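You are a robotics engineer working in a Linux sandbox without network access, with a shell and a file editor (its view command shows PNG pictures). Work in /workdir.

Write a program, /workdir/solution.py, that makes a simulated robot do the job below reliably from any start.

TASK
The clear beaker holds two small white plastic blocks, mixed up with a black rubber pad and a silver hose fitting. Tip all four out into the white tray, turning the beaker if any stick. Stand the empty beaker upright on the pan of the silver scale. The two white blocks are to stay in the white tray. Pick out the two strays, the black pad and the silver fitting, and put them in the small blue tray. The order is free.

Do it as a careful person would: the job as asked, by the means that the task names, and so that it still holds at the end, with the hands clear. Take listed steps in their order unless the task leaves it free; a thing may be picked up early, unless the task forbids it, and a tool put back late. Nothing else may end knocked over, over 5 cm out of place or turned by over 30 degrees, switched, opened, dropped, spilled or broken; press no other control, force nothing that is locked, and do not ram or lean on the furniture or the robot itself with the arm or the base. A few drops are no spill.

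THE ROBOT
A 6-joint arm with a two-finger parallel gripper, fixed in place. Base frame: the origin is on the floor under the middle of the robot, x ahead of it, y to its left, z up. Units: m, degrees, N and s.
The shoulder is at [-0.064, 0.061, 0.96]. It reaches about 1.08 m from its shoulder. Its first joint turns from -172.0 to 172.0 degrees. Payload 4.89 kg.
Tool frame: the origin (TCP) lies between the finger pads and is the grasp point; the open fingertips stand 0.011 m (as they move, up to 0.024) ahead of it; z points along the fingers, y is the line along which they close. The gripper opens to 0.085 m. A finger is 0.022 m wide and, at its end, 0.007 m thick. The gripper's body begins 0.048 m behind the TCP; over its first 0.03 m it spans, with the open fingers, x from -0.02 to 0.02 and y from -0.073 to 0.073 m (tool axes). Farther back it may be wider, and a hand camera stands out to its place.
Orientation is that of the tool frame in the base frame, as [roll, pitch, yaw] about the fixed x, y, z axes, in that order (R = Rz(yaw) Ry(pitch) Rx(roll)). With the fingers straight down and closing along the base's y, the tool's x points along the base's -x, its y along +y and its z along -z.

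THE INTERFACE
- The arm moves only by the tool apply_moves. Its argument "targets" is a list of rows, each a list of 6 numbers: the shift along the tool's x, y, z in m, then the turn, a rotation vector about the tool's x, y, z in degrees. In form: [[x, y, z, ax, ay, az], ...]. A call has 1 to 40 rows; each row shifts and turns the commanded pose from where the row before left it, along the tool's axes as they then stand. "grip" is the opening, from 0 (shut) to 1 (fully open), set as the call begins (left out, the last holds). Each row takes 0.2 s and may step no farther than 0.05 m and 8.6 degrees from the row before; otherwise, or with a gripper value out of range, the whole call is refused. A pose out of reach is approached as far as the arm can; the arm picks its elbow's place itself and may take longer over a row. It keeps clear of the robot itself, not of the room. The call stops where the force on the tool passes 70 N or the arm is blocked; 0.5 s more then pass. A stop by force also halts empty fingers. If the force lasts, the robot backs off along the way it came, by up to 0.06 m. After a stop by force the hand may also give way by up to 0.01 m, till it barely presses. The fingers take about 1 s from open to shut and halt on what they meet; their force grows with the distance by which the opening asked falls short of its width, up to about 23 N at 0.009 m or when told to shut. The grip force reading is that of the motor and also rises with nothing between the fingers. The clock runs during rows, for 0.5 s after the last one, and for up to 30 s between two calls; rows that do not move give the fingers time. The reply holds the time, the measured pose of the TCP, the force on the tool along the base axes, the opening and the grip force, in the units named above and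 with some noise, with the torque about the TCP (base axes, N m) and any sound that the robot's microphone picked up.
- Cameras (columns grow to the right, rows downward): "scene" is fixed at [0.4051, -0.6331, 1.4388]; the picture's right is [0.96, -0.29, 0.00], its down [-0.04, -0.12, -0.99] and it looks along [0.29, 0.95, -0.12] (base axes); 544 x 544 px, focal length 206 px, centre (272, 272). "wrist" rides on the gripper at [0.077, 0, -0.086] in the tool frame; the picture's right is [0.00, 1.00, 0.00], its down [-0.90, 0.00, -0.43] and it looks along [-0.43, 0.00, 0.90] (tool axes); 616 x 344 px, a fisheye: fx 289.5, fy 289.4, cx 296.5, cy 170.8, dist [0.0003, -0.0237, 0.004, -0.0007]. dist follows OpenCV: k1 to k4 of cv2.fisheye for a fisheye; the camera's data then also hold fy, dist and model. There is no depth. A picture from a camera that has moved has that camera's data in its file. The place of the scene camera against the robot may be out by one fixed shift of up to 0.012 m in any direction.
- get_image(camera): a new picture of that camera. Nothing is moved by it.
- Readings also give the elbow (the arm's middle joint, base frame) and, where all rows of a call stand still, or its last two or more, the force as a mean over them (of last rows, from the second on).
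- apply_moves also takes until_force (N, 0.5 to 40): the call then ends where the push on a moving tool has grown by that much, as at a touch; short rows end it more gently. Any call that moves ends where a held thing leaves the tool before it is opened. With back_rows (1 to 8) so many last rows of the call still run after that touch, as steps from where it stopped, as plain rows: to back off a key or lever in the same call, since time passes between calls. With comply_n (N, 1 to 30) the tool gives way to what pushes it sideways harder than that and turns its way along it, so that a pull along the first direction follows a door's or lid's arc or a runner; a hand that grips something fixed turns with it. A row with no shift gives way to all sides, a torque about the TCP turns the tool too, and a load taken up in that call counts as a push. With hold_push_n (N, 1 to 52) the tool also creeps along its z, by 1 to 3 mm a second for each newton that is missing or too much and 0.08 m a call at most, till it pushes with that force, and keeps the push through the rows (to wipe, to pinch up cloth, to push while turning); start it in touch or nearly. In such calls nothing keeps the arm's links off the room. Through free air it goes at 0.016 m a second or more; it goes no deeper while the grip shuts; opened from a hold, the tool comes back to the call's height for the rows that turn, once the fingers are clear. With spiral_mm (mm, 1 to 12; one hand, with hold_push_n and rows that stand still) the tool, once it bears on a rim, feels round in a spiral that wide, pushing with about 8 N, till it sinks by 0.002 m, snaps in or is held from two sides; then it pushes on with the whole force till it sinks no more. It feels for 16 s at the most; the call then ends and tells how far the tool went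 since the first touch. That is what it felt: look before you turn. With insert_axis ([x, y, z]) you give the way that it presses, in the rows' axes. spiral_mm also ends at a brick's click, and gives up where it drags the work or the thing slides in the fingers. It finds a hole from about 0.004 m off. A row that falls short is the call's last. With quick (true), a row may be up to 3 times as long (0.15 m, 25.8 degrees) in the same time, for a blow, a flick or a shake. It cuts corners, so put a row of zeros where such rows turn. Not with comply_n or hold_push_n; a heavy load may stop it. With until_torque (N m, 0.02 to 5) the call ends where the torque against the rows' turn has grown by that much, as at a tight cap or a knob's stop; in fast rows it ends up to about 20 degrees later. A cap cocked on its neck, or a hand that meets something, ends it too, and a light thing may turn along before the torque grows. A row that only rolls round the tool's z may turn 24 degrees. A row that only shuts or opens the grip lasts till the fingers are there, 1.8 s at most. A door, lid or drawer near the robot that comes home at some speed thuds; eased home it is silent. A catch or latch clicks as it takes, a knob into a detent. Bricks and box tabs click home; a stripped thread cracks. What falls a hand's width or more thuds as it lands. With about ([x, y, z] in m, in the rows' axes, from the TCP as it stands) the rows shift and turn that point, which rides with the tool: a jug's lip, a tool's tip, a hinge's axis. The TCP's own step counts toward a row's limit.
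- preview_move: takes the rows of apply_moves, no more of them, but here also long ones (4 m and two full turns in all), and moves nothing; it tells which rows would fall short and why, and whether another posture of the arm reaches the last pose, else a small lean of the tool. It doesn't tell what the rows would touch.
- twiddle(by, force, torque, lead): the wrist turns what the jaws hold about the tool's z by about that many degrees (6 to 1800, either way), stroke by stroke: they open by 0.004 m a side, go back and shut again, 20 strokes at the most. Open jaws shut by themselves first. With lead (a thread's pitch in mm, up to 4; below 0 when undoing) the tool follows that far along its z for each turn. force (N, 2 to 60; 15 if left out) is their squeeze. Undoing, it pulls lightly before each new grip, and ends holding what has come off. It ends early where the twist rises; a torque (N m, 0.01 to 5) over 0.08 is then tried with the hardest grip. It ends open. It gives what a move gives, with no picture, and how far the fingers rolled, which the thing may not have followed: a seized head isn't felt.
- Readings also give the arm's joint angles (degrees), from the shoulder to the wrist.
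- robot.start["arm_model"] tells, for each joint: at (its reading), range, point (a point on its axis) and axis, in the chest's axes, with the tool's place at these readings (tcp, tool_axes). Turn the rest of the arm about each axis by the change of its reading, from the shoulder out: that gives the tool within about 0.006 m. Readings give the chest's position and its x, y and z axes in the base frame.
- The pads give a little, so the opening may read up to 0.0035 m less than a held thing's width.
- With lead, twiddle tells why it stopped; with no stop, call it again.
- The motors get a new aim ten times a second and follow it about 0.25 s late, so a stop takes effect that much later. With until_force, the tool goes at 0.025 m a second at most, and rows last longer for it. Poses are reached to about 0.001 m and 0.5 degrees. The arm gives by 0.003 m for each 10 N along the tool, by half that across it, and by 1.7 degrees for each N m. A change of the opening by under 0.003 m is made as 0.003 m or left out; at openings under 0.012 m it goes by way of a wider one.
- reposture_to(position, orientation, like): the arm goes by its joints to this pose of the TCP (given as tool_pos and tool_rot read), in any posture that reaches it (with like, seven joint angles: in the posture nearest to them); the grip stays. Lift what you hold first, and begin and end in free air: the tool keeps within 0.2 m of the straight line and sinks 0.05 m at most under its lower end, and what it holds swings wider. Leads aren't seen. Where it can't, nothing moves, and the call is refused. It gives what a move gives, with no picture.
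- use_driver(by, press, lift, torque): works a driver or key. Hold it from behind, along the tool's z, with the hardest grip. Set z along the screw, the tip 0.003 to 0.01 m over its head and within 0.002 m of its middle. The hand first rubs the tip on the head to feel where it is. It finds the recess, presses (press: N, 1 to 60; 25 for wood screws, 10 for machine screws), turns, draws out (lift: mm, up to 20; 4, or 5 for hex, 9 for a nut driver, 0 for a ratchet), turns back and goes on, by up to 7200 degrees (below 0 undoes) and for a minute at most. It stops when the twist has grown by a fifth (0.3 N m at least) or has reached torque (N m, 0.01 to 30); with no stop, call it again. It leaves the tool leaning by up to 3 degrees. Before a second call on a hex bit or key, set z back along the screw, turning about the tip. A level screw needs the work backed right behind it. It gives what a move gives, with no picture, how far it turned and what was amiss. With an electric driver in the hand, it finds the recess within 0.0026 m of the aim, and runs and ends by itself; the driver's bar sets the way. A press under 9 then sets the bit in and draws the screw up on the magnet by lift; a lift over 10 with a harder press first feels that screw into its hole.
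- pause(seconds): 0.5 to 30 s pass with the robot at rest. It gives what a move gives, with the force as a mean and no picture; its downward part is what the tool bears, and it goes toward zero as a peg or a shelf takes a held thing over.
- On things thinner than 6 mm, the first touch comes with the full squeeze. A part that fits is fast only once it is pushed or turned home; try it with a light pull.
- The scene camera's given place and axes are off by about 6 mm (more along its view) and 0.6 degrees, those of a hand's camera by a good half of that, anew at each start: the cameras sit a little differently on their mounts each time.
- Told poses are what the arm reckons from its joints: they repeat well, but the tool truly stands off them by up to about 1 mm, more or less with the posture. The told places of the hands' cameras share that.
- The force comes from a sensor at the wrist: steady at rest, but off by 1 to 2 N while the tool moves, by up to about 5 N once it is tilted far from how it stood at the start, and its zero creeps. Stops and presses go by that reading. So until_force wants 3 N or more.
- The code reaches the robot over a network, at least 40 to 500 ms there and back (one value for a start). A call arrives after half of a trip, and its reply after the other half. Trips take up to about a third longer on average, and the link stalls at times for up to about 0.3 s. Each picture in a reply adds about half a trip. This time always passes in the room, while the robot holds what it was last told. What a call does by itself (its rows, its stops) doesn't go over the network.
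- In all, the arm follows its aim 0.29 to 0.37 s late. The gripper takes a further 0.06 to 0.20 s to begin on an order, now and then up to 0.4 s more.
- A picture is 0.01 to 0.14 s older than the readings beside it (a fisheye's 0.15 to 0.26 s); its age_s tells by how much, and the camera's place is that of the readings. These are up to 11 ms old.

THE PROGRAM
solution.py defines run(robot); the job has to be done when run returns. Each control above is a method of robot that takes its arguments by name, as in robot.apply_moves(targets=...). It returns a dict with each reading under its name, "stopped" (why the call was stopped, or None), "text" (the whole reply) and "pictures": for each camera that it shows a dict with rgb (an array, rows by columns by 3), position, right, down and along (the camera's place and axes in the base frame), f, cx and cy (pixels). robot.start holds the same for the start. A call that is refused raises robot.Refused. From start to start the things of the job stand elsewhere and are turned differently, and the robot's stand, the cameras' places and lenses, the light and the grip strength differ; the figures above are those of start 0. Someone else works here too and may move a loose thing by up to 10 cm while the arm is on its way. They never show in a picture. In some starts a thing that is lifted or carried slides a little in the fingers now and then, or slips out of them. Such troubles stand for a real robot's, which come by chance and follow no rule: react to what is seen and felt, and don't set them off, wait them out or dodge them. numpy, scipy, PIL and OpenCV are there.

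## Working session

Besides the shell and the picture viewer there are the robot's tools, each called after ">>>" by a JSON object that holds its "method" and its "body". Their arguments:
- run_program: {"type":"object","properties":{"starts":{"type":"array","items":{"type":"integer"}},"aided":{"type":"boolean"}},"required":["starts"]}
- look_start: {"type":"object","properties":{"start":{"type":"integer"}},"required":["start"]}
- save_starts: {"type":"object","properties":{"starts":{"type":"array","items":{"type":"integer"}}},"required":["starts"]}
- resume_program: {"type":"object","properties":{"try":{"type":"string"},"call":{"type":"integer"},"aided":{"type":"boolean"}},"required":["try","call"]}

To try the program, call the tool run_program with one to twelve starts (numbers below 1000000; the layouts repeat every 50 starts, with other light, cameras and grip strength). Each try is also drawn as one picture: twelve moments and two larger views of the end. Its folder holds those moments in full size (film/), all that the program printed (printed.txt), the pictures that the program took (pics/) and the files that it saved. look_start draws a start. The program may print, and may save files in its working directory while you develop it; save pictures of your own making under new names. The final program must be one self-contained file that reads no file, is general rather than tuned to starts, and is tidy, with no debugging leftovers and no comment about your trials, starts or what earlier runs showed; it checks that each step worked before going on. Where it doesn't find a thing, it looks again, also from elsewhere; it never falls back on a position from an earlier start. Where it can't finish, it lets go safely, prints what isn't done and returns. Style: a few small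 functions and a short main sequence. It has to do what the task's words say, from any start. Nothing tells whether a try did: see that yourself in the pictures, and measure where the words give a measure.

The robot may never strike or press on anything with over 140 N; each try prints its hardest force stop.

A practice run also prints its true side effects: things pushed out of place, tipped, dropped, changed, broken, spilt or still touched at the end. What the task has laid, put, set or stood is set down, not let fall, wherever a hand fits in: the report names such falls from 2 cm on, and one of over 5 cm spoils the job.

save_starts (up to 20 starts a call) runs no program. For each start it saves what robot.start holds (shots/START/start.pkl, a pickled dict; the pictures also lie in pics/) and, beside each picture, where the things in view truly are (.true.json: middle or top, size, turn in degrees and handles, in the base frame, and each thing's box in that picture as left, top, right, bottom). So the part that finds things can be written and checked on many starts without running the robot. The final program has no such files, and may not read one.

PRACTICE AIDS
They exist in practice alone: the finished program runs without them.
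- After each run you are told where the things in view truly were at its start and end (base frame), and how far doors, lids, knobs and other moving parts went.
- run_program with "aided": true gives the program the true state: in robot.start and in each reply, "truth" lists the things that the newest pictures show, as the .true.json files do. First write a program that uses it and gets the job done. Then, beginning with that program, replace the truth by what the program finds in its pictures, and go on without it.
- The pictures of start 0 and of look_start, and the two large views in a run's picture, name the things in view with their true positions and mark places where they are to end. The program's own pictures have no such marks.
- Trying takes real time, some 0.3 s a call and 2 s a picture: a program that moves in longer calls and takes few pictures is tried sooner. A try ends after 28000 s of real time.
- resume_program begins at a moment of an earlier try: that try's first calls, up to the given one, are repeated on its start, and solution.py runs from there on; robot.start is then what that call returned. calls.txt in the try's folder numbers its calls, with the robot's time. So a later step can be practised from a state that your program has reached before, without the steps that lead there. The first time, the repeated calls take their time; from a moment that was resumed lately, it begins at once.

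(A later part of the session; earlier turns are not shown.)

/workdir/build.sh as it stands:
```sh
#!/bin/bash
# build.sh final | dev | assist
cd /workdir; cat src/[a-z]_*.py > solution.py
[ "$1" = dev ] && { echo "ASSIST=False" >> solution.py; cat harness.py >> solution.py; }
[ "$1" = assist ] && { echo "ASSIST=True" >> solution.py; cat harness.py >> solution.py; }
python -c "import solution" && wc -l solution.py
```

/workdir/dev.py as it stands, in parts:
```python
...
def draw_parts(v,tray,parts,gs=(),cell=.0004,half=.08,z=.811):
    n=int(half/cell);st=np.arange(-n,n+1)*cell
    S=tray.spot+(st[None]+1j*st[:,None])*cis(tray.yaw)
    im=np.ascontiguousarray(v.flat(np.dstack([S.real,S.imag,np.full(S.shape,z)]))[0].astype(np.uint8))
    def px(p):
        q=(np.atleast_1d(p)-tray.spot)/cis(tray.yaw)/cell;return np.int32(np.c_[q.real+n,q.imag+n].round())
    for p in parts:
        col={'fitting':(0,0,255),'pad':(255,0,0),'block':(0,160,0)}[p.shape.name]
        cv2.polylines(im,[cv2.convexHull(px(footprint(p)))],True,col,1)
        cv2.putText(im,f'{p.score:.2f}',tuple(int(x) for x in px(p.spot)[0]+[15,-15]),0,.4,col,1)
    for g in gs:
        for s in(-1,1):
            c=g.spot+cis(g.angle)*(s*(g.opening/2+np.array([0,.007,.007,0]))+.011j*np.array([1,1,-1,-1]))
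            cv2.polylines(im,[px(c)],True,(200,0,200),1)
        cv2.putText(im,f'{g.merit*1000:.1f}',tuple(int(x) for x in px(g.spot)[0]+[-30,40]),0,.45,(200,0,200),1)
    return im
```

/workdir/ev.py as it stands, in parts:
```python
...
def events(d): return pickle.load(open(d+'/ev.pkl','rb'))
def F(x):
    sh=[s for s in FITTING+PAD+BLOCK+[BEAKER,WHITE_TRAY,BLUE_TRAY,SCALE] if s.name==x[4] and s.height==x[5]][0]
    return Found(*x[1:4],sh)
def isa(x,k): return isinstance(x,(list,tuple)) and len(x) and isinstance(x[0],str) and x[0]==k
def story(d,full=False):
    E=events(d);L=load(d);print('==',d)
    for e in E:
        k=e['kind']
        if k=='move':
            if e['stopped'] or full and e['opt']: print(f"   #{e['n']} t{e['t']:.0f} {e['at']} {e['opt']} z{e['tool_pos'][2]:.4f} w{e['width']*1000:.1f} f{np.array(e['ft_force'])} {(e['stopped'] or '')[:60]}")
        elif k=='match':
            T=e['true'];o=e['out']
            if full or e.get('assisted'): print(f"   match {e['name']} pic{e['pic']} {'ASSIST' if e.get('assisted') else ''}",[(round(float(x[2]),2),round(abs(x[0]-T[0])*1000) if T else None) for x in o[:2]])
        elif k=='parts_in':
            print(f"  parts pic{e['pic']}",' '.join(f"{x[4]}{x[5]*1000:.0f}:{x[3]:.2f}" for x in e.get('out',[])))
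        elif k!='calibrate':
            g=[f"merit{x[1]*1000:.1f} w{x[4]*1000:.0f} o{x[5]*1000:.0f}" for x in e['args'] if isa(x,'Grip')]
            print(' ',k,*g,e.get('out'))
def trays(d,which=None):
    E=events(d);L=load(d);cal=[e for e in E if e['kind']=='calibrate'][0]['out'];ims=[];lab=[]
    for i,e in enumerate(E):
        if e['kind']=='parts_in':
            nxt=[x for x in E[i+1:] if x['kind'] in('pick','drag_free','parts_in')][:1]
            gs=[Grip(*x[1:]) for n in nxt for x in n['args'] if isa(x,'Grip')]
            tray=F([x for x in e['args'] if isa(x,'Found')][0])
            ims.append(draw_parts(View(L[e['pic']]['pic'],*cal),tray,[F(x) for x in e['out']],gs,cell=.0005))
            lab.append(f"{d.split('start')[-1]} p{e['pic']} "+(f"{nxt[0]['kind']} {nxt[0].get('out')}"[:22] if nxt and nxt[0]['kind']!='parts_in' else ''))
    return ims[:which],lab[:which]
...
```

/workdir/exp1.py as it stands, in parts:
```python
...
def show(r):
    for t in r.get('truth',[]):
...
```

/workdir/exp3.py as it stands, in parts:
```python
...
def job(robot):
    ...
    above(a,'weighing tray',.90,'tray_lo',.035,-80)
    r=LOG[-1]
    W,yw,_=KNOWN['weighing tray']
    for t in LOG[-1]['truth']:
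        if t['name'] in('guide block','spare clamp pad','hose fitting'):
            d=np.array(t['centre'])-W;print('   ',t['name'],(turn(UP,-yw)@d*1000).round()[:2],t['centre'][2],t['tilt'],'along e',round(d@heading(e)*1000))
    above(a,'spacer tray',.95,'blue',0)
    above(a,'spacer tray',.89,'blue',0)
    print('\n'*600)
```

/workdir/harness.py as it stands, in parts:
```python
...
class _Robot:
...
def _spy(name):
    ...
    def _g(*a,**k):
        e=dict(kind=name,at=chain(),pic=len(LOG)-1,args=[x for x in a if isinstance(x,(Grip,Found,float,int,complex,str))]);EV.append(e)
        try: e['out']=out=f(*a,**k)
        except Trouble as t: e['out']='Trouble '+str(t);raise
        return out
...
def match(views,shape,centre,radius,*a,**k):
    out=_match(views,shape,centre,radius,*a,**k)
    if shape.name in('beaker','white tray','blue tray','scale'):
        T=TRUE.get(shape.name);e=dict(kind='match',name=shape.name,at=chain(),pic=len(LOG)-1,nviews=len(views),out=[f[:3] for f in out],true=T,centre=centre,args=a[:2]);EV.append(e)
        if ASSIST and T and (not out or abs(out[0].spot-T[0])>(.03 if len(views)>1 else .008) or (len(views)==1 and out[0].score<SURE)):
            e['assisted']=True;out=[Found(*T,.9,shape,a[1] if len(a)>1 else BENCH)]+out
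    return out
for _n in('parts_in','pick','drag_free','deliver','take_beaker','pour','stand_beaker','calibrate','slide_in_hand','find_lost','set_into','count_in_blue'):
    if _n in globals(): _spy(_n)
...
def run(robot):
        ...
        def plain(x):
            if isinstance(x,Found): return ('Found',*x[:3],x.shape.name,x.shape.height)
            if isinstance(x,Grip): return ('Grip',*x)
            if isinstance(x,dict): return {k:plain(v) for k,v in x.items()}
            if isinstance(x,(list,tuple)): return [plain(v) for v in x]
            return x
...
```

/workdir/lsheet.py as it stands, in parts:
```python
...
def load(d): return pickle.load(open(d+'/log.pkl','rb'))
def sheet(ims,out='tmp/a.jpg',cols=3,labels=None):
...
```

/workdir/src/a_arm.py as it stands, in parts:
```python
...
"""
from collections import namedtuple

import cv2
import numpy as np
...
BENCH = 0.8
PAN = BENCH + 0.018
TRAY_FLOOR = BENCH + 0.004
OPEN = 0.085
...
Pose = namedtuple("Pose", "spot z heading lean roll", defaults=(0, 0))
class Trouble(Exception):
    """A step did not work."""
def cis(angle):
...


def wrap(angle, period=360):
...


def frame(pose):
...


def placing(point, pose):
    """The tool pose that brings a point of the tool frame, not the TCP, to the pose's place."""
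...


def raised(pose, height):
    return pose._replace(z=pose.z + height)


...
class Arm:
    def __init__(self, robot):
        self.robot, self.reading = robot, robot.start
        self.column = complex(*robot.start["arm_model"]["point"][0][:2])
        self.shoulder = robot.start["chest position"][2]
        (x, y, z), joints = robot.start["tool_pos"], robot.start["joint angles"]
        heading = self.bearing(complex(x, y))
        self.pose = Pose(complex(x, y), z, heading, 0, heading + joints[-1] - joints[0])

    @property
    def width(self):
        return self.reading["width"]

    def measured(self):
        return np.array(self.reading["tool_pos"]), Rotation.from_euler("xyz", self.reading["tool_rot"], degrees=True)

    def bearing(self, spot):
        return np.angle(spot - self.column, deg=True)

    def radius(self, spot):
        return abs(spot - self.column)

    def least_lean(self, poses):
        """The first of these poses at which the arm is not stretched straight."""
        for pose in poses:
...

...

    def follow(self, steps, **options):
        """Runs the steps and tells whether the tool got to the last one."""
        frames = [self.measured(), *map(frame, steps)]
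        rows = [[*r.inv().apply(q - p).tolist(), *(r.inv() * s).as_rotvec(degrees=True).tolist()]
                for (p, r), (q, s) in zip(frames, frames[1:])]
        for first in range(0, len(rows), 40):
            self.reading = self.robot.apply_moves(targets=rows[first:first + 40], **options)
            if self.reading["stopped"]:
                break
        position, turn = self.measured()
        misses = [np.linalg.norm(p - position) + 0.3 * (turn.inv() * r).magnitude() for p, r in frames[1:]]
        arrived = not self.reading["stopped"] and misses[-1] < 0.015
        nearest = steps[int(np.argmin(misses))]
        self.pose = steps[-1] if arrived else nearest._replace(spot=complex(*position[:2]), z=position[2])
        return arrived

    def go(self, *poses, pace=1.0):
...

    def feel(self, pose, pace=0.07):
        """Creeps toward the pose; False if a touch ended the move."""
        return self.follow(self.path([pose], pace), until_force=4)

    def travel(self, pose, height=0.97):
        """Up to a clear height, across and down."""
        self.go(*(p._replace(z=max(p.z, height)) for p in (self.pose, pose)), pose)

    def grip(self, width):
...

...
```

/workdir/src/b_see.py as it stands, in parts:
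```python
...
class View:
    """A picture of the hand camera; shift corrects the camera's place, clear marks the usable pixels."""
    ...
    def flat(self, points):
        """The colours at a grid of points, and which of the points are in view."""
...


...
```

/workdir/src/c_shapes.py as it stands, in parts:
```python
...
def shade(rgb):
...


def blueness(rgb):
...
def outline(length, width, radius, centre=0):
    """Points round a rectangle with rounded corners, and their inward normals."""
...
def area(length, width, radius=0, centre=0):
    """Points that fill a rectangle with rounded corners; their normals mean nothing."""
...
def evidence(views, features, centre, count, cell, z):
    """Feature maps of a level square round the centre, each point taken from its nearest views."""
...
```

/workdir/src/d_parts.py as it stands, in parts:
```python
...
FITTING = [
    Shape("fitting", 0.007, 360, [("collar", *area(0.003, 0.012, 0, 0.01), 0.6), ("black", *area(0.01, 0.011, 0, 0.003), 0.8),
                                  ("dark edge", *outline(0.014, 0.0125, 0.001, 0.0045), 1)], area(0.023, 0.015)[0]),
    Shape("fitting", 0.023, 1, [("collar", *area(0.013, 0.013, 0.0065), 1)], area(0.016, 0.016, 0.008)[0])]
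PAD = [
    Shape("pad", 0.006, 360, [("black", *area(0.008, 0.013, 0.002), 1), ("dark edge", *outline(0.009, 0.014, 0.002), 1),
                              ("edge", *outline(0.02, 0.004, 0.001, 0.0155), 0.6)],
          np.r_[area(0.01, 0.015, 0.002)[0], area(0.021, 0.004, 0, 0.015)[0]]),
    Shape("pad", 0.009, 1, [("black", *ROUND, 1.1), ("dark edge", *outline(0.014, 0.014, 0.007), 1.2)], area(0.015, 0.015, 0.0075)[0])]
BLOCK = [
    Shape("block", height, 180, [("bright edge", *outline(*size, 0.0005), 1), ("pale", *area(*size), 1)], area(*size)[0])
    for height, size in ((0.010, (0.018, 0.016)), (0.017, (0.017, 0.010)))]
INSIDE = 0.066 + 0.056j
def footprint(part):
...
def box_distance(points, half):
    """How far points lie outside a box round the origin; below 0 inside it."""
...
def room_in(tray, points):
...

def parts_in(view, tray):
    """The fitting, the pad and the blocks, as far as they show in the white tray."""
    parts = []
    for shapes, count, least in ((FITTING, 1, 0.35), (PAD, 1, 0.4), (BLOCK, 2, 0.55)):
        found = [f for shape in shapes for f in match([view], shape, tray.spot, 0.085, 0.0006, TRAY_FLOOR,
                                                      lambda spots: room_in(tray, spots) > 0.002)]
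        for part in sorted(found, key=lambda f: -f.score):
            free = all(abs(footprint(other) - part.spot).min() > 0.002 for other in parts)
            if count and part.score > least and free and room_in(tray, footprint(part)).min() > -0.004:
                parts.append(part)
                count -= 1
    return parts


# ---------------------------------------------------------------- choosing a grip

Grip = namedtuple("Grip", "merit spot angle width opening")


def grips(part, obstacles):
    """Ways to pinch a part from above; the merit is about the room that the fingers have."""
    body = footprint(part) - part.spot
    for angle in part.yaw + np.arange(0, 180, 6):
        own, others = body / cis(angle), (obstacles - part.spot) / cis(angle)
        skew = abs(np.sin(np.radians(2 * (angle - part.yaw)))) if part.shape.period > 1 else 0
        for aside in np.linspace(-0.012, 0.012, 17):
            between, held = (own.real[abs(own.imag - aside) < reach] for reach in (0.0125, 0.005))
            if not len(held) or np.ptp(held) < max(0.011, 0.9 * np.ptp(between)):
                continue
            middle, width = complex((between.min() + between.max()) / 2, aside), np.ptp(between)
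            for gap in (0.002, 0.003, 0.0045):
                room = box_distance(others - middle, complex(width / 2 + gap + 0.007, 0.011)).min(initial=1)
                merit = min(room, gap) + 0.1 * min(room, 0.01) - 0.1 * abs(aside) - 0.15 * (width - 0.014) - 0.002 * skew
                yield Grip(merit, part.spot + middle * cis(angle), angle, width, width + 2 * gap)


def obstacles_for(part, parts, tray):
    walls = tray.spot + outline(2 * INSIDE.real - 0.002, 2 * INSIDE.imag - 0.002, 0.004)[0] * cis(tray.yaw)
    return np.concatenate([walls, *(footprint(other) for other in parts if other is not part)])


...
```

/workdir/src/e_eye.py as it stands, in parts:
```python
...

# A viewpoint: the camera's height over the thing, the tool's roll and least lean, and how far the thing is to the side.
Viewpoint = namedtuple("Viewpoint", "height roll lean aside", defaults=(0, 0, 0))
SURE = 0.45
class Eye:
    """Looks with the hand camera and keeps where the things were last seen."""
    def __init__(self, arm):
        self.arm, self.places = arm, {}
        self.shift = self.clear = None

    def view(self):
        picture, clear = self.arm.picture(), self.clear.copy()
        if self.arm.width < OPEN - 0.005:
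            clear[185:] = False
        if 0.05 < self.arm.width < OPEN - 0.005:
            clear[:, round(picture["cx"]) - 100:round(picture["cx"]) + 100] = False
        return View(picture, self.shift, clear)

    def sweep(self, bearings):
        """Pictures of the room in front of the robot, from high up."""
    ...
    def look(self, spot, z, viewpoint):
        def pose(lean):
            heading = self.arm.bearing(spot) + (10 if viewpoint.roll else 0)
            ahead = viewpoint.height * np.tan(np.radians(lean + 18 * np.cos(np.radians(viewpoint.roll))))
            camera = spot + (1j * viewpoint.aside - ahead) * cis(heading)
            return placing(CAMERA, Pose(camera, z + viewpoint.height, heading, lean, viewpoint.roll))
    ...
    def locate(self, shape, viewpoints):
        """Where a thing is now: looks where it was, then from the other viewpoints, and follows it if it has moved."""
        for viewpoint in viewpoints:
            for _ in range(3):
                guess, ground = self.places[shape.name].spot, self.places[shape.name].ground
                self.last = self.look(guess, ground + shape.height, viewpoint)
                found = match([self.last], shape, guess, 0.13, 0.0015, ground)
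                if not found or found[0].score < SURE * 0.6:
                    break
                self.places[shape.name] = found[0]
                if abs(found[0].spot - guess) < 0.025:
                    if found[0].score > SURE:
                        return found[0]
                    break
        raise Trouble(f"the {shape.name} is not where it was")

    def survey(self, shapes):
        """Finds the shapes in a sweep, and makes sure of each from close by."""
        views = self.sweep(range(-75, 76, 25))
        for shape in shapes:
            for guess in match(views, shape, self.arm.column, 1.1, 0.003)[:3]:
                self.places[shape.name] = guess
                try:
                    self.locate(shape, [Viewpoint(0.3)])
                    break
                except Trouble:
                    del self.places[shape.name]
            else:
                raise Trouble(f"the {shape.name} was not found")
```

```bash
cd /workdir && cp -r src tmp/src_008 && python - <<'E'
import re
def sub(f,a,b,n=1):
    s=open(f).read();assert a in s,(f,a);open(f,'w').write(s.replace(a,b,n))
f='src/a_arm.py'
sub(f,'''def raised(pose, height):
    return pose._replace(z=pose.z + height)
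''','''def raised(pose, height, shift=0):
    return pose._replace(spot=pose.spot + shift, z=pose.z + height)
''')
sub(f,'''    def measured(self):''','''    @property
    def has_beaker(self):
        return 0.05 < self.width < 0.08

    def measured(self):''')
sub(f,'''    def follow(self, steps, **options):
        """Runs the steps and tells whether the tool got to the last one."""
        frames = [self.measured(), *map(frame, steps)]
        rows = [[*r.inv().apply(q - p).tolist(), *(r.inv() * s).as_rotvec(degrees=True).tolist()]
                for (p, r), (q, s) in zip(frames, frames[1:])]
''','''    def rows(self, steps):
        frames = [self.measured(), *map(frame, steps)]
        return [[*r.inv().apply(q - p).tolist(), *(r.inv() * s).as_rotvec(degrees=True).tolist()]
                for (p, r), (q, s) in zip(frames, frames[1:])]

    def reaches(self, poses):
        return "every row is in reach" in self.robot.preview_move(targets=self.rows(self.path(poses, 4))[:40])["text"]

    def follow(self, steps, **options):
        """Runs the steps and tells whether the tool got to the last one."""
        rows = self.rows(steps)
''')
sub(f,'for p, r in frames[1:]]','for p, r in map(frame, steps)]')
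sub(f,'''    def feel(self, pose, pace=0.07):
        """Creeps toward the pose; False if a touch ended the move."""
        return self.follow(self.path([pose], pace), until_force=4)

    def travel(self, pose, height=0.97):
        """Up to a clear height, across and down."""
''','''    def feel(self, *poses, pace=0.07):
        """Creeps through the poses; False if a touch ended the move."""
        return self.follow(self.path(poses, pace), until_force=4)

    def travel(self, pose, height=None):
        """Up to a clear height, across and down; a small part is carried just over the white tray's rim."""
        height = height or BENCH + (0.072 if self.width < 0.05 else 0.17)
''')

f='src/d_parts.py'
s=open(f).read()
s=s[:s.index('def parts_in')]+'''def parts_in(view, tray):
    """The fitting, the pad and the blocks, as far as they show in the white tray."""
    parts = []
    for shapes, count, least in ((FITTING, 1, 0.35), (PAD, 1, 0.4), (BLOCK, 2, 0.55)):
        found = [f for shape in shapes for f in match([view], shape, tray.spot, 0.085, 0.0006, TRAY_FLOOR,
                                                      lambda spots: room_in(tray, spots) > 0.002)]
        for part in sorted(found, key=lambda f: -f.score):
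            free = all(abs(footprint(other) - part.spot).min() > 0.002 for other in parts)
            if count and part.score > least and free and room_in(tray, footprint(part)).min() > -0.004:
                parts.append(part)
                count -= 1
    return parts


def covered_in(view, tray):
    """The square millimetres of the blue tray's floor that something covers."""
    spots = tray.spot + np.add.outer(np.arange(-44, 45) * 1j, np.arange(-24, 25)) * 0.001 * cis(tray.yaw)
    rgb = view.flat(np.dstack([spots.real, spots.imag, np.full(spots.shape, TRAY_FLOOR + 0.005)]))[0]
    covered = (blueness(rgb) < 0.6 * np.median(blueness(rgb))) | (rgb[..., 2] < 0.45 * np.median(rgb[..., 2]))
    return spots[ndimage.binary_opening(covered)]


# ---------------------------------------------------------------- choosing a grip or a shove

FINGER = 0.012 + 0.011j  # its thickness above the very tip, and half its width
Grip = namedtuple("Grip", "merit part spot angle width opening")
Shove = namedtuple("Shove", "merit spot angle length")


def obstacles_for(part, parts, tray):
    walls = tray.spot + outline(2 * INSIDE.real + 0.002, 2 * INSIDE.imag + 0.002, 0.004)[0] * cis(tray.yaw)
    return np.concatenate([walls, *(footprint(other) for other in parts if other is not part)])


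def grips(part, obstacles):
    """Ways to pinch a part from above; the merit is about the room that the fingers have."""
    body = footprint(part) - part.spot
    for angle in part.yaw + np.arange(0, 180, 6):
        own, others = body / cis(angle), (obstacles - part.spot) / cis(angle)
        skew = abs(np.sin(np.radians(2 * (angle - part.yaw)))) if part.shape.period > 1 else 0
        for aside in np.linspace(-0.012, 0.012, 17):
            between, held = (own.real[abs(own.imag - aside) < reach] for reach in (0.0125, 0.005))
            if not len(held) or np.ptp(held) < max(0.011, 0.9 * np.ptp(between)):
                continue
            middle, width = complex((between.min() + between.max()) / 2, aside), np.ptp(between)
            for gap in (0.002, 0.003, 0.0045):
                room = box_distance(others - middle, FINGER + width / 2 + gap).min()
                merit = min(room, gap) + 0.1 * min(room, 0.01) - 0.1 * abs(aside) - 0.15 * (width - 0.014) - 0.002 * skew
                yield Grip(merit, part, part.spot + middle * cis(angle), angle, width, width + 2 * gap)


def elbow_room(part, parts, tray):
    """Roughly, the room that the open fingers would have on both sides of a part."""
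    others = (obstacles_for(part, parts, tray) - part.spot) / cis(part.yaw)
    angles = [90] if part.shape.period > 1 else range(0, 180, 30)
    return max(box_distance(others / cis(angle), FINGER + 0.011).min() for angle in angles)


def after_shove(parts, shove):
    """Where the parts would lie if each went straight ahead of what pushes it."""
    fronts, moved = [FINGER.imag + shove.length + 1j * np.array([-FINGER.real, FINGER.real])], []
    for part in sorted(parts, key=lambda p: (p.spot / cis(shove.angle)).real):
        body = (footprint(part) - shove.spot) / cis(shove.angle)
        way = max([0] + [front.real.max() - body.real.min() for front in fronts if body.real.max() > 0
                         and min(front.imag.max() - body.imag.min(), body.imag.max() - front.imag.min()) > 0.001])
        fronts += [body + way] if way else []
        moved.append(part._replace(spot=part.spot + way * cis(shove.angle)))
    return moved


def shoves(parts, tray, names):
    """Ways to push parts with the shut fingertips; the merit is the room that a stray has afterwards."""
    for part, angle, aside in product(parts, range(0, 360, 15), (-0.014, -0.007, 0, 0.007, 0.014)):
        back = ((footprint(part) - part.spot) / cis(angle)).real.min()
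        spot = part.spot + complex(back - FINGER.imag - 0.003, aside) * cis(angle)
        if box_distance((obstacles_for(None, parts, tray) - spot) / cis(angle + 90), FINGER).min() < 0.002:
            continue
        for length in (0.02, 0.035):
            moved = after_shove(parts, Shove(0, spot, angle, length))
            path = [spot + length * cis(angle) + FINGER.real * cis(angle + corner) * 2 ** 0.5 for corner in (-45, 45)]
            inside = room_in(tray, np.concatenate([path, [spot], *(footprint(p) for p in moved if p not in parts)])).min()
            if inside > 0.002:
                rooms = [min(elbow_room(p, moved, tray), 0.006) for p in moved if p.shape.name in names]
                merit = max(rooms) + 0.3 * min(rooms) + 0.1 * min(inside, 0.025) - 0.1 * abs(aside) - 0.03 * length
                yield Shove(merit, spot, angle, length)
'''
s=s.replace('area(0.023, 0.015)[0]','area(0.023, 0.016)[0]')
open(f,'w').write(s)
sub('src/a_arm.py','from collections import namedtuple\n','from collections import namedtuple\nfrom itertools import product\n')

f='src/e_eye.py'
sub(f,'''# A viewpoint: the camera's height over the thing, the tool's roll and least lean, and how far the thing is to the side.
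Viewpoint = namedtuple("Viewpoint", "height roll lean aside", defaults=(0, 0, 0))''','''# A viewpoint: the camera's height over the thing, the tool's roll and least lean, how far the thing is
# to the side, and the angle between the fingers and the line of sight.
Viewpoint = namedtuple("Viewpoint", "height roll lean aside aim", defaults=(0, 0, 0, 18))''')
sub(f,'lean + 18 * np.cos','lean + viewpoint.aim * np.cos')
sub(f,'''        if 0.05 < self.arm.width < OPEN - 0.005:''','''        if self.arm.has_beaker:''')
sub(f,'self.shift = self.clear = None','self.shift = self.clear = self.last = self.earlier = None')
sub(f,'''        raise Trouble(f"the {shape.name} is not where it was")
''','''        del self.places[shape.name]
        raise Trouble(f"the {shape.name} is not where it was")
''')
s=open(f).read()
s=s[:s.index('    def survey')]+'''    def confirms(self, guess):
        self.places[guess.shape.name] = guess
        try:
            return self.locate(guess.shape, [Viewpoint(0.3)])
        except Trouble:
            return None

    def survey(self):
        """Finds the things whose place isn't known in a sweep, and makes sure of each from close by."""
        for bearings in (range(-75, 76, 25), range(-88, 89, 25)):
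            wanted = [shape for shape in (BLUE_TRAY, SCALE, WHITE_TRAY, BEAKER) if shape.name not in self.places]
            views = self.sweep(bearings) if wanted else []
            self.earlier = self.earlier or views
            missing = [shape.name for shape in wanted
                       if not any(map(self.confirms, match(views, shape, self.arm.column, 1.1, 0.003)[:3]))]
        if missing:
            raise Trouble(f"the {' and the '.join(missing)} did not show")
'''
open(f,'w').write(s)
E
cat > src/f_beaker.py <<'E'


# ---------------------------------------------------------------- the beaker

SLANT = 55  # the tool's lean while it holds the beaker upright
OVER_BEAKER = [Viewpoint(0.16), Viewpoint(0.25), Viewpoint(0.25, aside=0.1)]

# The way of the pouring lip: the beaker's tilt, how far the lip is past the tray's middle, its height over the bench.
LIP_DOWN = [(55, 0.018, 0.15), (80, 0.018, 0.065), (90, 0.018, 0.042)]
LIP_BACK = [(100, 0.018, 0.028), (112, 0.018, 0.012), (122, 0.004, 0.012), (135, -0.022, 0.022)]
LIP_SHAKE = [(150, -0.02, 0.04), (140, -0.02, 0.04)] * 3
LIP_UP = [(135, -0.022, 0.05), (105, 0, 0.085), (80, 0, 0.11), (55, 0, 0.16)]


def on_beaker(point, height):
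    """A point of the held beaker in the tool frame; it is given from the middle of the base, x away from the hand."""
    return frame(Pose(0j, 0, 0, SLANT))[1].inv().apply([point.real + 0.004, point.imag, height - 0.066])


def beaker_at(arm, spot, z):
    """The pose that holds the beaker upright there, turned aside as far as the elbow needs."""
    for heading in arm.bearing(spot) - np.arange(15, 101, 5):
        if arm.radius(spot - 0.248 * cis(heading)) > 0.335:
            break
    return placing(on_beaker(0, 0), Pose(spot, z, heading, SLANT))


def past_beaker(arm, eye, shape):
    """Locates a thing beside the held beaker, first from the side that the arm comes from."""
    side = np.sign(arm.bearing(arm.pose.spot) - arm.bearing(eye.places[shape.name].spot)) or 1
    return eye.locate(shape, [Viewpoint(0.3, aside=0.22 * side), Viewpoint(0.3, aside=-0.22 * side)])


def check_hold(arm, eye):
    """Makes sure that the dark edge of the beaker's base shows where it should."""
    view, (position, turn) = eye.view(), arm.measured()
    heights = np.arange(-0.007, 0.0111, 0.0005)
    arcs = [turn.apply([on_beaker(point, z) for point in 0.0335 * cis(np.linspace(135, 225, 25))]) for z in heights]
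    light = shade(view.flat(position + np.array(arcs))[0])
    depth = np.percentile(np.minimum(light[:-8], light[8:]) - light[4:-4], 65, axis=1).max()
    if depth < 0.3:
        raise Trouble("the beaker has slid in the fingers")
    return float(depth)


def shows_through_beaker(arm, eye, thing):
    """Whether a thing under the held beaker is still in place; the glass shrinks it toward the sides."""
    picture = arm.picture()
    rows, columns = np.indices(picture["rgb"].shape[:2], np.float32)
    columns -= picture["cx"]
    rgb = cv2.remap(picture["rgb"], picture["cx"] + columns / (1 + (columns / 175) ** 2), rows, cv2.INTER_LINEAR)
    found = match([View({**picture, "rgb": rgb}, eye.shift, eye.clear)], thing.shape, thing.spot, 0.05, 0.0015)
    return bool(found) and found[0].score > 0.3 and abs(found[0].spot - thing.spot) < 0.01


def take_beaker(arm, eye):
    arm.grip(OPEN)
    beaker = eye.locate(BEAKER, OVER_BEAKER)
    hold = beaker_at(arm, beaker.spot, beaker.ground)
    before = placing((0, 0, 0.05), hold)
    arm.go(Pose(beaker.spot - 0.05 * cis(hold.heading), beaker.ground + 0.135, hold.heading, 30), before)
    if not arm.feel(hold, pace=0.12):
        arm.go(before)
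        raise Trouble("a finger touched something beside the beaker")
    arm.grip(0)
    if not 0.06 < arm.width < 0.076:
        arm.grip(OPEN)
        raise Trouble("the fingers missed the beaker")
    arm.go(raised(hold, 0.085), pace=0.5)
    check_hold(arm, eye)


def stand_beaker(arm, eye, spot, ground):
    """Lowers the beaker till it touches, however it has slid in the fingers, and lets go."""
    down = beaker_at(arm, spot, ground)
    arm.travel(raised(down, 0.06), BENCH + (0.23 if abs(arm.pose.spot - spot) > 0.1 else 0))
    if arm.feel(raised(down, -0.028), pace=0.08):
        raise Trouble("the beaker did not touch down")
    arm.grip(OPEN)
    eye.places["beaker"] = eye.places["beaker"]._replace(spot=spot, ground=ground)
    back = placing((0, 0, 0.06), arm.pose)
    arm.go(back, raised(back, 0.08)._replace(lean=30))


def plan_pour(arm, eye, spot, stages, lift):
    """The poses of each stage, with the hand as nearly along the bench as the arm allows."""
    along_bench = wrap(eye.places["scale"].yaw - arm.bearing(spot))
    for heading in arm.bearing(spot) + np.clip(along_bench, -90, -60) - np.array([*range(0, 70, 7), -7, -14]):
        plan = [[placing(on_beaker(0.035, 0.095), Pose(spot + past * cis(heading), BENCH + z + lift, heading, SLANT - tilt))
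                 for tilt, past, z in stage] for stage in stages]
        if arm.reaches([raised(pose, 0, 0.02 * cis(arm.bearing(spot))) for pose in sum(plan, [])]) and arm.reaches(sum(plan, [])):
            return plan
    raise Trouble("the white tray is out of reach")


def pour(arm, eye, shake=False):
    """Tips the beaker over its far lip and draws that back along the white tray's floor, so that nothing bounces."""
    if not arm.has_beaker:
        take_beaker(arm, eye)
    for _ in range(2):
        tray = past_beaker(arm, eye, WHITE_TRAY)
        down, back, out = plan_pour(arm, eye, tray.spot, [LIP_DOWN, LIP_BACK, LIP_SHAKE * shake + LIP_UP], 0.026 * shake)
        arm.travel(down[0], BENCH + 0.2)
        if shows_through_beaker(arm, eye, tray):
            break
    check_hold(arm, eye)
    arm.go(*down, pace=0.6)
    arm.go(*back, pace=0.06)
    arm.go(*out)


def pan_of(scale):
    return scale.spot + 0.017j * cis(scale.yaw)


def is_on_pan(eye):
    pan = pan_of(eye.locate(SCALE, [Viewpoint(0.3), Viewpoint(0.3, aside=0.1)]))
    return abs(eye.locate(BEAKER, OVER_BEAKER).spot - pan) < 0.03


def weigh(arm, eye):
    if not arm.has_beaker:
        if is_on_pan(eye):
            return
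        take_beaker(arm, eye)
    stand_beaker(arm, eye, pan_of(past_beaker(arm, eye, SCALE)), PAN)
    if not is_on_pan(eye):
        raise Trouble("the beaker is off the middle of the pan")
E
cat > src/g_strays.py <<'E'


# ---------------------------------------------------------------- the strays

TIP = 0.0235  # how far the nearly shut fingertips stand ahead of the TCP
OVERHEAD = [Viewpoint(0.18, 180, 20), Viewpoint(0.24, 180, 25), Viewpoint(0.32)]
OVER_BLUE = [Viewpoint(0.17, 180, 20, aim=10), Viewpoint(0.28, 180, 20, aim=10)]
STRAYS = {"fitting": FITTING, "pad": PAD}


def look_into_tray(arm, eye, expected):
    """The white tray and the parts in it; looks from elsewhere too if fewer show than expected."""
    arm.grip(OPEN)
    sights = []
    for first in range(len(OVERHEAD)):
        tray = eye.locate(WHITE_TRAY, OVERHEAD[first:])
        sights.append((tray, parts_in(eye.last, tray)))
        if len(sights[-1][1]) >= expected:
            break
    return max(sights, key=lambda sight: len(sight[1]))


def find_lost(eye, names):
    """A stray on the bench round the two trays, at a spot that was bare earlier."""
    white, blue = (eye.places[name].spot for name in ("white tray", "blue tray"))
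    for spot in np.linspace(white, blue, int(abs(blue - white) / 0.1) + 2):
        view = eye.look(spot, BENCH, OVERHEAD[1])
        found = [f for name in names for shape in STRAYS[name] for f in match([view], shape, spot, 0.14, 0.0008)]
        for part in sorted(found, key=lambda f: -f.score):
            maps = evidence(eye.earlier, ["black", "blue"], part.spot, 12, 0.002, BENCH)[1]
            if part.score > 0.5 and max(values.real.max() for values in maps.values()) < 0.5:
                return part
    raise Trouble(f"the {' and the '.join(names)} did not show")


def pointing_down(arm, eye, spot, angle, height):
    """The fingertips at a height over the spot, closing along the angle, the camera toward the bench's free front."""
    heading = arm.bearing(spot)
    away = heading + np.clip(wrap(eye.places["scale"].yaw + 90 - heading), -60, 60)
    roll = heading - away + wrap(away - angle - 90, 180)
    return arm.least_lean(placing((0, 0, TIP), Pose(spot, height, heading, lean, roll)) for lean in range(0, 31, 3))


def lower(arm, pose, opening, tray):
    """Brings the fingers down; they pass the rim a little toward the tray's middle, so as not to land on it."""
    inward = 0.003 * cis(np.angle(tray.spot - pose.spot, deg=True))
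    arm.travel(raised(pose, 0.05, inward), BENCH + 0.13)
    arm.grip(opening)
    arm.go(raised(pose, 0.034, inward), pace=0.5)
    arm.feel(raised(pose, 0.021, inward), raised(pose, 0.017), pose)
    if arm.pose.z > pose.z + 0.004:
        raise Trouble("the fingers did not get down between the parts")


def shove_apart(arm, eye, shove, tray):
    low = pointing_down(arm, eye, shove.spot, shove.angle + 90, TRAY_FLOOR + 0.003)
    lower(arm, low, 0, tray)
    arm.feel(raised(arm.pose, 0, shove.length * cis(shove.angle)), pace=0.1)
    arm.go(raised(arm.pose, 0, -0.003 * cis(shove.angle)), raised(arm.pose, 0.05, -0.003 * cis(shove.angle)), pace=0.5)


def pick(arm, eye, grip, tray):
    low = pointing_down(arm, eye, grip.spot, grip.angle, grip.part.ground + 0.002)
    lower(arm, low, grip.opening, tray)
    arm.grip(0)
    if not 0.006 < arm.width < grip.width + 0.0035:
        arm.grip(arm.width + 0.006)
        raise Trouble("the fingers did not close on a stray alone")
    arm.go(raised(low, 0.043), pace=0.4)
    return low


def set_down(arm, low):
    arm.travel(raised(low, 0.035))
    arm.feel(low)
    arm.grip(arm.width + 0.012)
    arm.go(placing((0, 0, 0.05), arm.pose), pace=0.5)
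    arm.grip(OPEN)


def move_to_blue(arm, eye, grip, tray):
    """Sets the stray down in a free half of the blue tray, or back where it lay if that tray doesn't show."""
    taken = pick(arm, eye, grip, tray)
    position, turn = frame(taken)
    middle = footprint(grip.part).mean()
    held = turn.inv().apply([middle.real, middle.imag, grip.part.ground + 0.007] - position)
    try:
        blue = eye.locate(BLUE_TRAY, OVER_BLUE)
    except Trouble:
        if arm.width > 0.003:
            set_down(arm, taken)
        raise
    covered = covered_in(eye.last, blue)
    spot = min(blue.spot + np.array([-0.021j, 0.021j]) * cis(blue.yaw),
               key=lambda s: max(np.sum(abs(covered - s) < 0.022), 30) - arm.radius(s))
    set_down(arm, arm.least_lean(placing(held, Pose(spot, TRAY_FLOOR + 0.008 + 0.00012 * lean, arm.bearing(spot) + 10, lean, 180))
                                 for lean in range(20, 56, 5)))


def next_move(arm, eye, left, stuck):
    """The best grip on a stray that is left, or a shove where the fingers lack room; and the white tray."""
    tray, parts = look_into_tray(arm, eye, 2 + len(left))
    strays = [part for part in parts if part.shape.name in left]
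    choices = [grip for part in strays or [find_lost(eye, left)] for grip in grips(part, obstacles_for(part, parts, tray))]
    best = max(choices, key=lambda grip: grip.merit)
    if strays and (stuck or best.merit < 0.001):
        best = max(shoves(parts, tray, left), key=lambda shove: shove.merit, default=best)
    return best, tray


def sort_strays(arm, eye, left):
    """A stray counts as moved once more of the blue tray's floor is covered than before."""
    stuck = False
    for _ in range(8):
        if not left:
            return
        move, tray = next_move(arm, eye, left, stuck)
        try:
            (shove_apart if isinstance(move, Shove) else move_to_blue)(arm, eye, move, tray)
            stuck = False
        except Trouble as trouble:
            print(trouble)
            stuck = not stuck and arm.pose.z < BENCH + 0.06
            let_go(arm, eye)
        if isinstance(move, Grip) and not stuck:
            eye.survey()
            blue = eye.locate(BLUE_TRAY, OVER_BLUE)
            covered = len(covered_in(eye.last, blue))
            if covered > eye.covered + 60:
                left.remove(move.part.shape.name)
                eye.covered = covered
    if left:
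        raise Trouble(f"the {' and the '.join(left)} could not be moved")
E
cat > src/h_main.py <<'E'


# ---------------------------------------------------------------- the job

def let_go(arm, eye):
    """Stands a held beaker back where it was taken, and lifts the open hand clear."""
    if arm.has_beaker:
        arm.go(raised(arm.pose, 0.03))
        stand_beaker(arm, eye, eye.places["beaker"].spot, eye.places["beaker"].ground)
    arm.go(raised(arm.pose, 0.08))
    arm.grip(OPEN)


def persist(step, arm, eye, *args):
    for tries_left in (3, 2, 1, 0):
        try:
            eye.survey()
            return step(arm, eye, *args)
        except Trouble as trouble:
            print(trouble)
            let_go(arm, eye)
            if not tries_left:
                raise


def pour_rest(arm, eye):
    if len(look_into_tray(arm, eye, 4)[1]) < 4:
        persist(pour, arm, eye, True)
        persist(weigh, arm, eye)


def check_blocks(arm, eye):
    names = [part.shape.name for part in look_into_tray(arm, eye, 2)[1]]
    if names != ["block", "block"]:
        raise Trouble(f"the white tray shows {names}")


def run(robot):
    arm = Arm(robot)
    eye = Eye(arm)
    eye.covered = 0
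    steps = [("tip the beaker out", pour),
             ("stand it on the scale", weigh),
             ("get all four parts into the white tray", pour_rest),
             ("move the strays to the blue tray", sort_strays, set(STRAYS)),
             ("leave just the two blocks in the white tray", check_blocks),
             ("leave the beaker on the pan", weigh)]
    try:
        while steps:
            persist(steps[0][1], arm, eye, *steps[0][2:])
            steps.pop(0)
        arm.go(raised(arm.pose, 0.1))
    except (Trouble, robot.Refused) as trouble:
        print(f"Stopped, because {trouble}. Not done:", "; ".join(step[0] for step in steps))
E
python - <<'E'
def sub(f,a,b,n=1):
    s=open(f).read();assert a in s,(f,a);open(f,'w').write(s.replace(a,b,n))
f='/workdir/harness.py'
sub(f,"('parts_in','pick','drag_free','deliver','take_beaker','pour','stand_beaker','calibrate','slide_in_hand','find_lost','set_into','count_in_blue')","('parts_in','pick','shove_apart','drag_free','set_down','take_beaker','pour','stand_beaker','calibrate','check_hold','shows_through_beaker','find_lost','covered_in','plan_pour','is_on_pan')")
sub(f,"isinstance(x,(Grip,Found,float","isinstance(x,(Grip,Shove,Found,float")
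sub(f,"""            if isinstance(x,Grip): return ('Grip',*x)""","""            if isinstance(x,Grip): return ('Grip',x.merit,plain(x.part),*x[2:])
            if isinstance(x,Shove): return ('Shove',*x)""")
sub(f,"if shape.name in('beaker'","if shape.name in('beaker'")
f='/workdir/ev.py'
sub(f,'''            g=[f"merit{x[1]*1000:.1f} w{x[4]*1000:.0f} o{x[5]*1000:.0f}" for x in e['args'] if isa(x,'Grip')]
            print(' ',k,*g,e.get('out'))''','''            g=[f"{x[2][4]} merit{x[1]*1000:.1f} w{x[5]*1000:.0f} o{x[6]*1000:.0f}" for x in e['args'] if isa(x,'Grip')]
            g+=[f"merit{x[1]*1000:.1f} l{x[4]*1000:.0f}" for x in e['args'] if isa(x,'Shove')]
            o=e.get('out')
            if not isinstance(o,str):
                if k=='covered_in': o=len(o)
                if k=='plan_pour': o=round(o[0][0][2]-np.angle(o[0][0][0]-.06,deg=True))
                if k=='check_hold': o=round(o,2)
                if k=='pick': o=[round(m['width']*1000,1) for m in E[E.index(e):] if m['kind']=='move' and m['opt'].get('grip')==0][0]
            if o is not None or g or full: print(' ',k,*g,'' if o is None else o,end=';' if not full else '\\n')''')
sub(f,"('pick','drag_free','parts_in')","('pick','drag_free','shove_apart','parts_in')")
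sub(f,"gs=[Grip(*x[1:]) for n in nxt for x in n['args'] if isa(x,'Grip')]","gs=[(Grip if isa(x,'Grip') else Shove)(*x[1:]) for n in nxt for x in n['args'] if isa(x,'Grip') or isa(x,'Shove')]")
sub(f,"print('==',d)","print('\\n==',d)")
sub(f,"E=events(d);L=load(d);print","E=events(d);[e.update(i=i) for i,e in enumerate(E)];print")
sub(f,"E[E.index(e):]","E[e['i']:]")
sub(f,'''for x in e.get('out',[])))''','''for x in e.get('out',[])),end=';')''')
sub(f,'''f"  parts pic''','''f"\\n  parts pic''')
f='/workdir/dev.py'
sub(f,'''    for g in gs:
''','''    for g in gs:
        if isinstance(g,Shove):
            cv2.polylines(im,[px(g.spot+cis(g.angle)*np.array([.011+.012j,-.011+.012j,-.011-.012j,.011-.012j,.011,.011+g.length,.011]))],True,(255,128,0),1);continue
''')
sub(f,"[0,.007,.007,0]","[0,.012,.012,0]")
E
./build.sh assist
```

```text
929 solution.py
```

```bash
cd /workdir && cat > t_plan.py <<'E'
from ev import *
ims=[];lab=[]
for d in sys.argv[1:]:
    E=events(d);L=load(d);cal=[e for e in E if e['kind']=='calibrate'][0]['out']
    P=[e for e in E if e['kind']=='parts_in']
    for e in P[:2]:
        tray=F([x for x in e['args'] if isa(x,'Found')][0]);parts=[F(x) for x in e['out']]
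        st=[p for p in parts if p.shape.name!='block']
        if not st: continue
        t0=time.time();g=max((g for p in st for g in grips(p,obstacles_for(p,parts,tray))),key=lambda g:g.merit);t1=time.time();gs=[g]
        if g.merit<.001:
            s=max(shoves(parts,tray,{'pad','fitting'}),key=lambda s:s.merit,default=None);gs+=[s] if s else []
        if g.merit<.003:
            ims.append(draw_parts(View(L[e['pic']]['pic'],*cal),tray,parts,gs,cell=.0005));lab.append(f"{d[9:]} {[round(float(x.merit)*1000,1) for x in gs]} {t1-t0:.1f}/{time.time()-t1:.1f}s")
sheet(ims,'tmp/a.jpg',4,lab)
E
python t_plan.py runs/007_* runs/008_*
```

```text
(no output)
```

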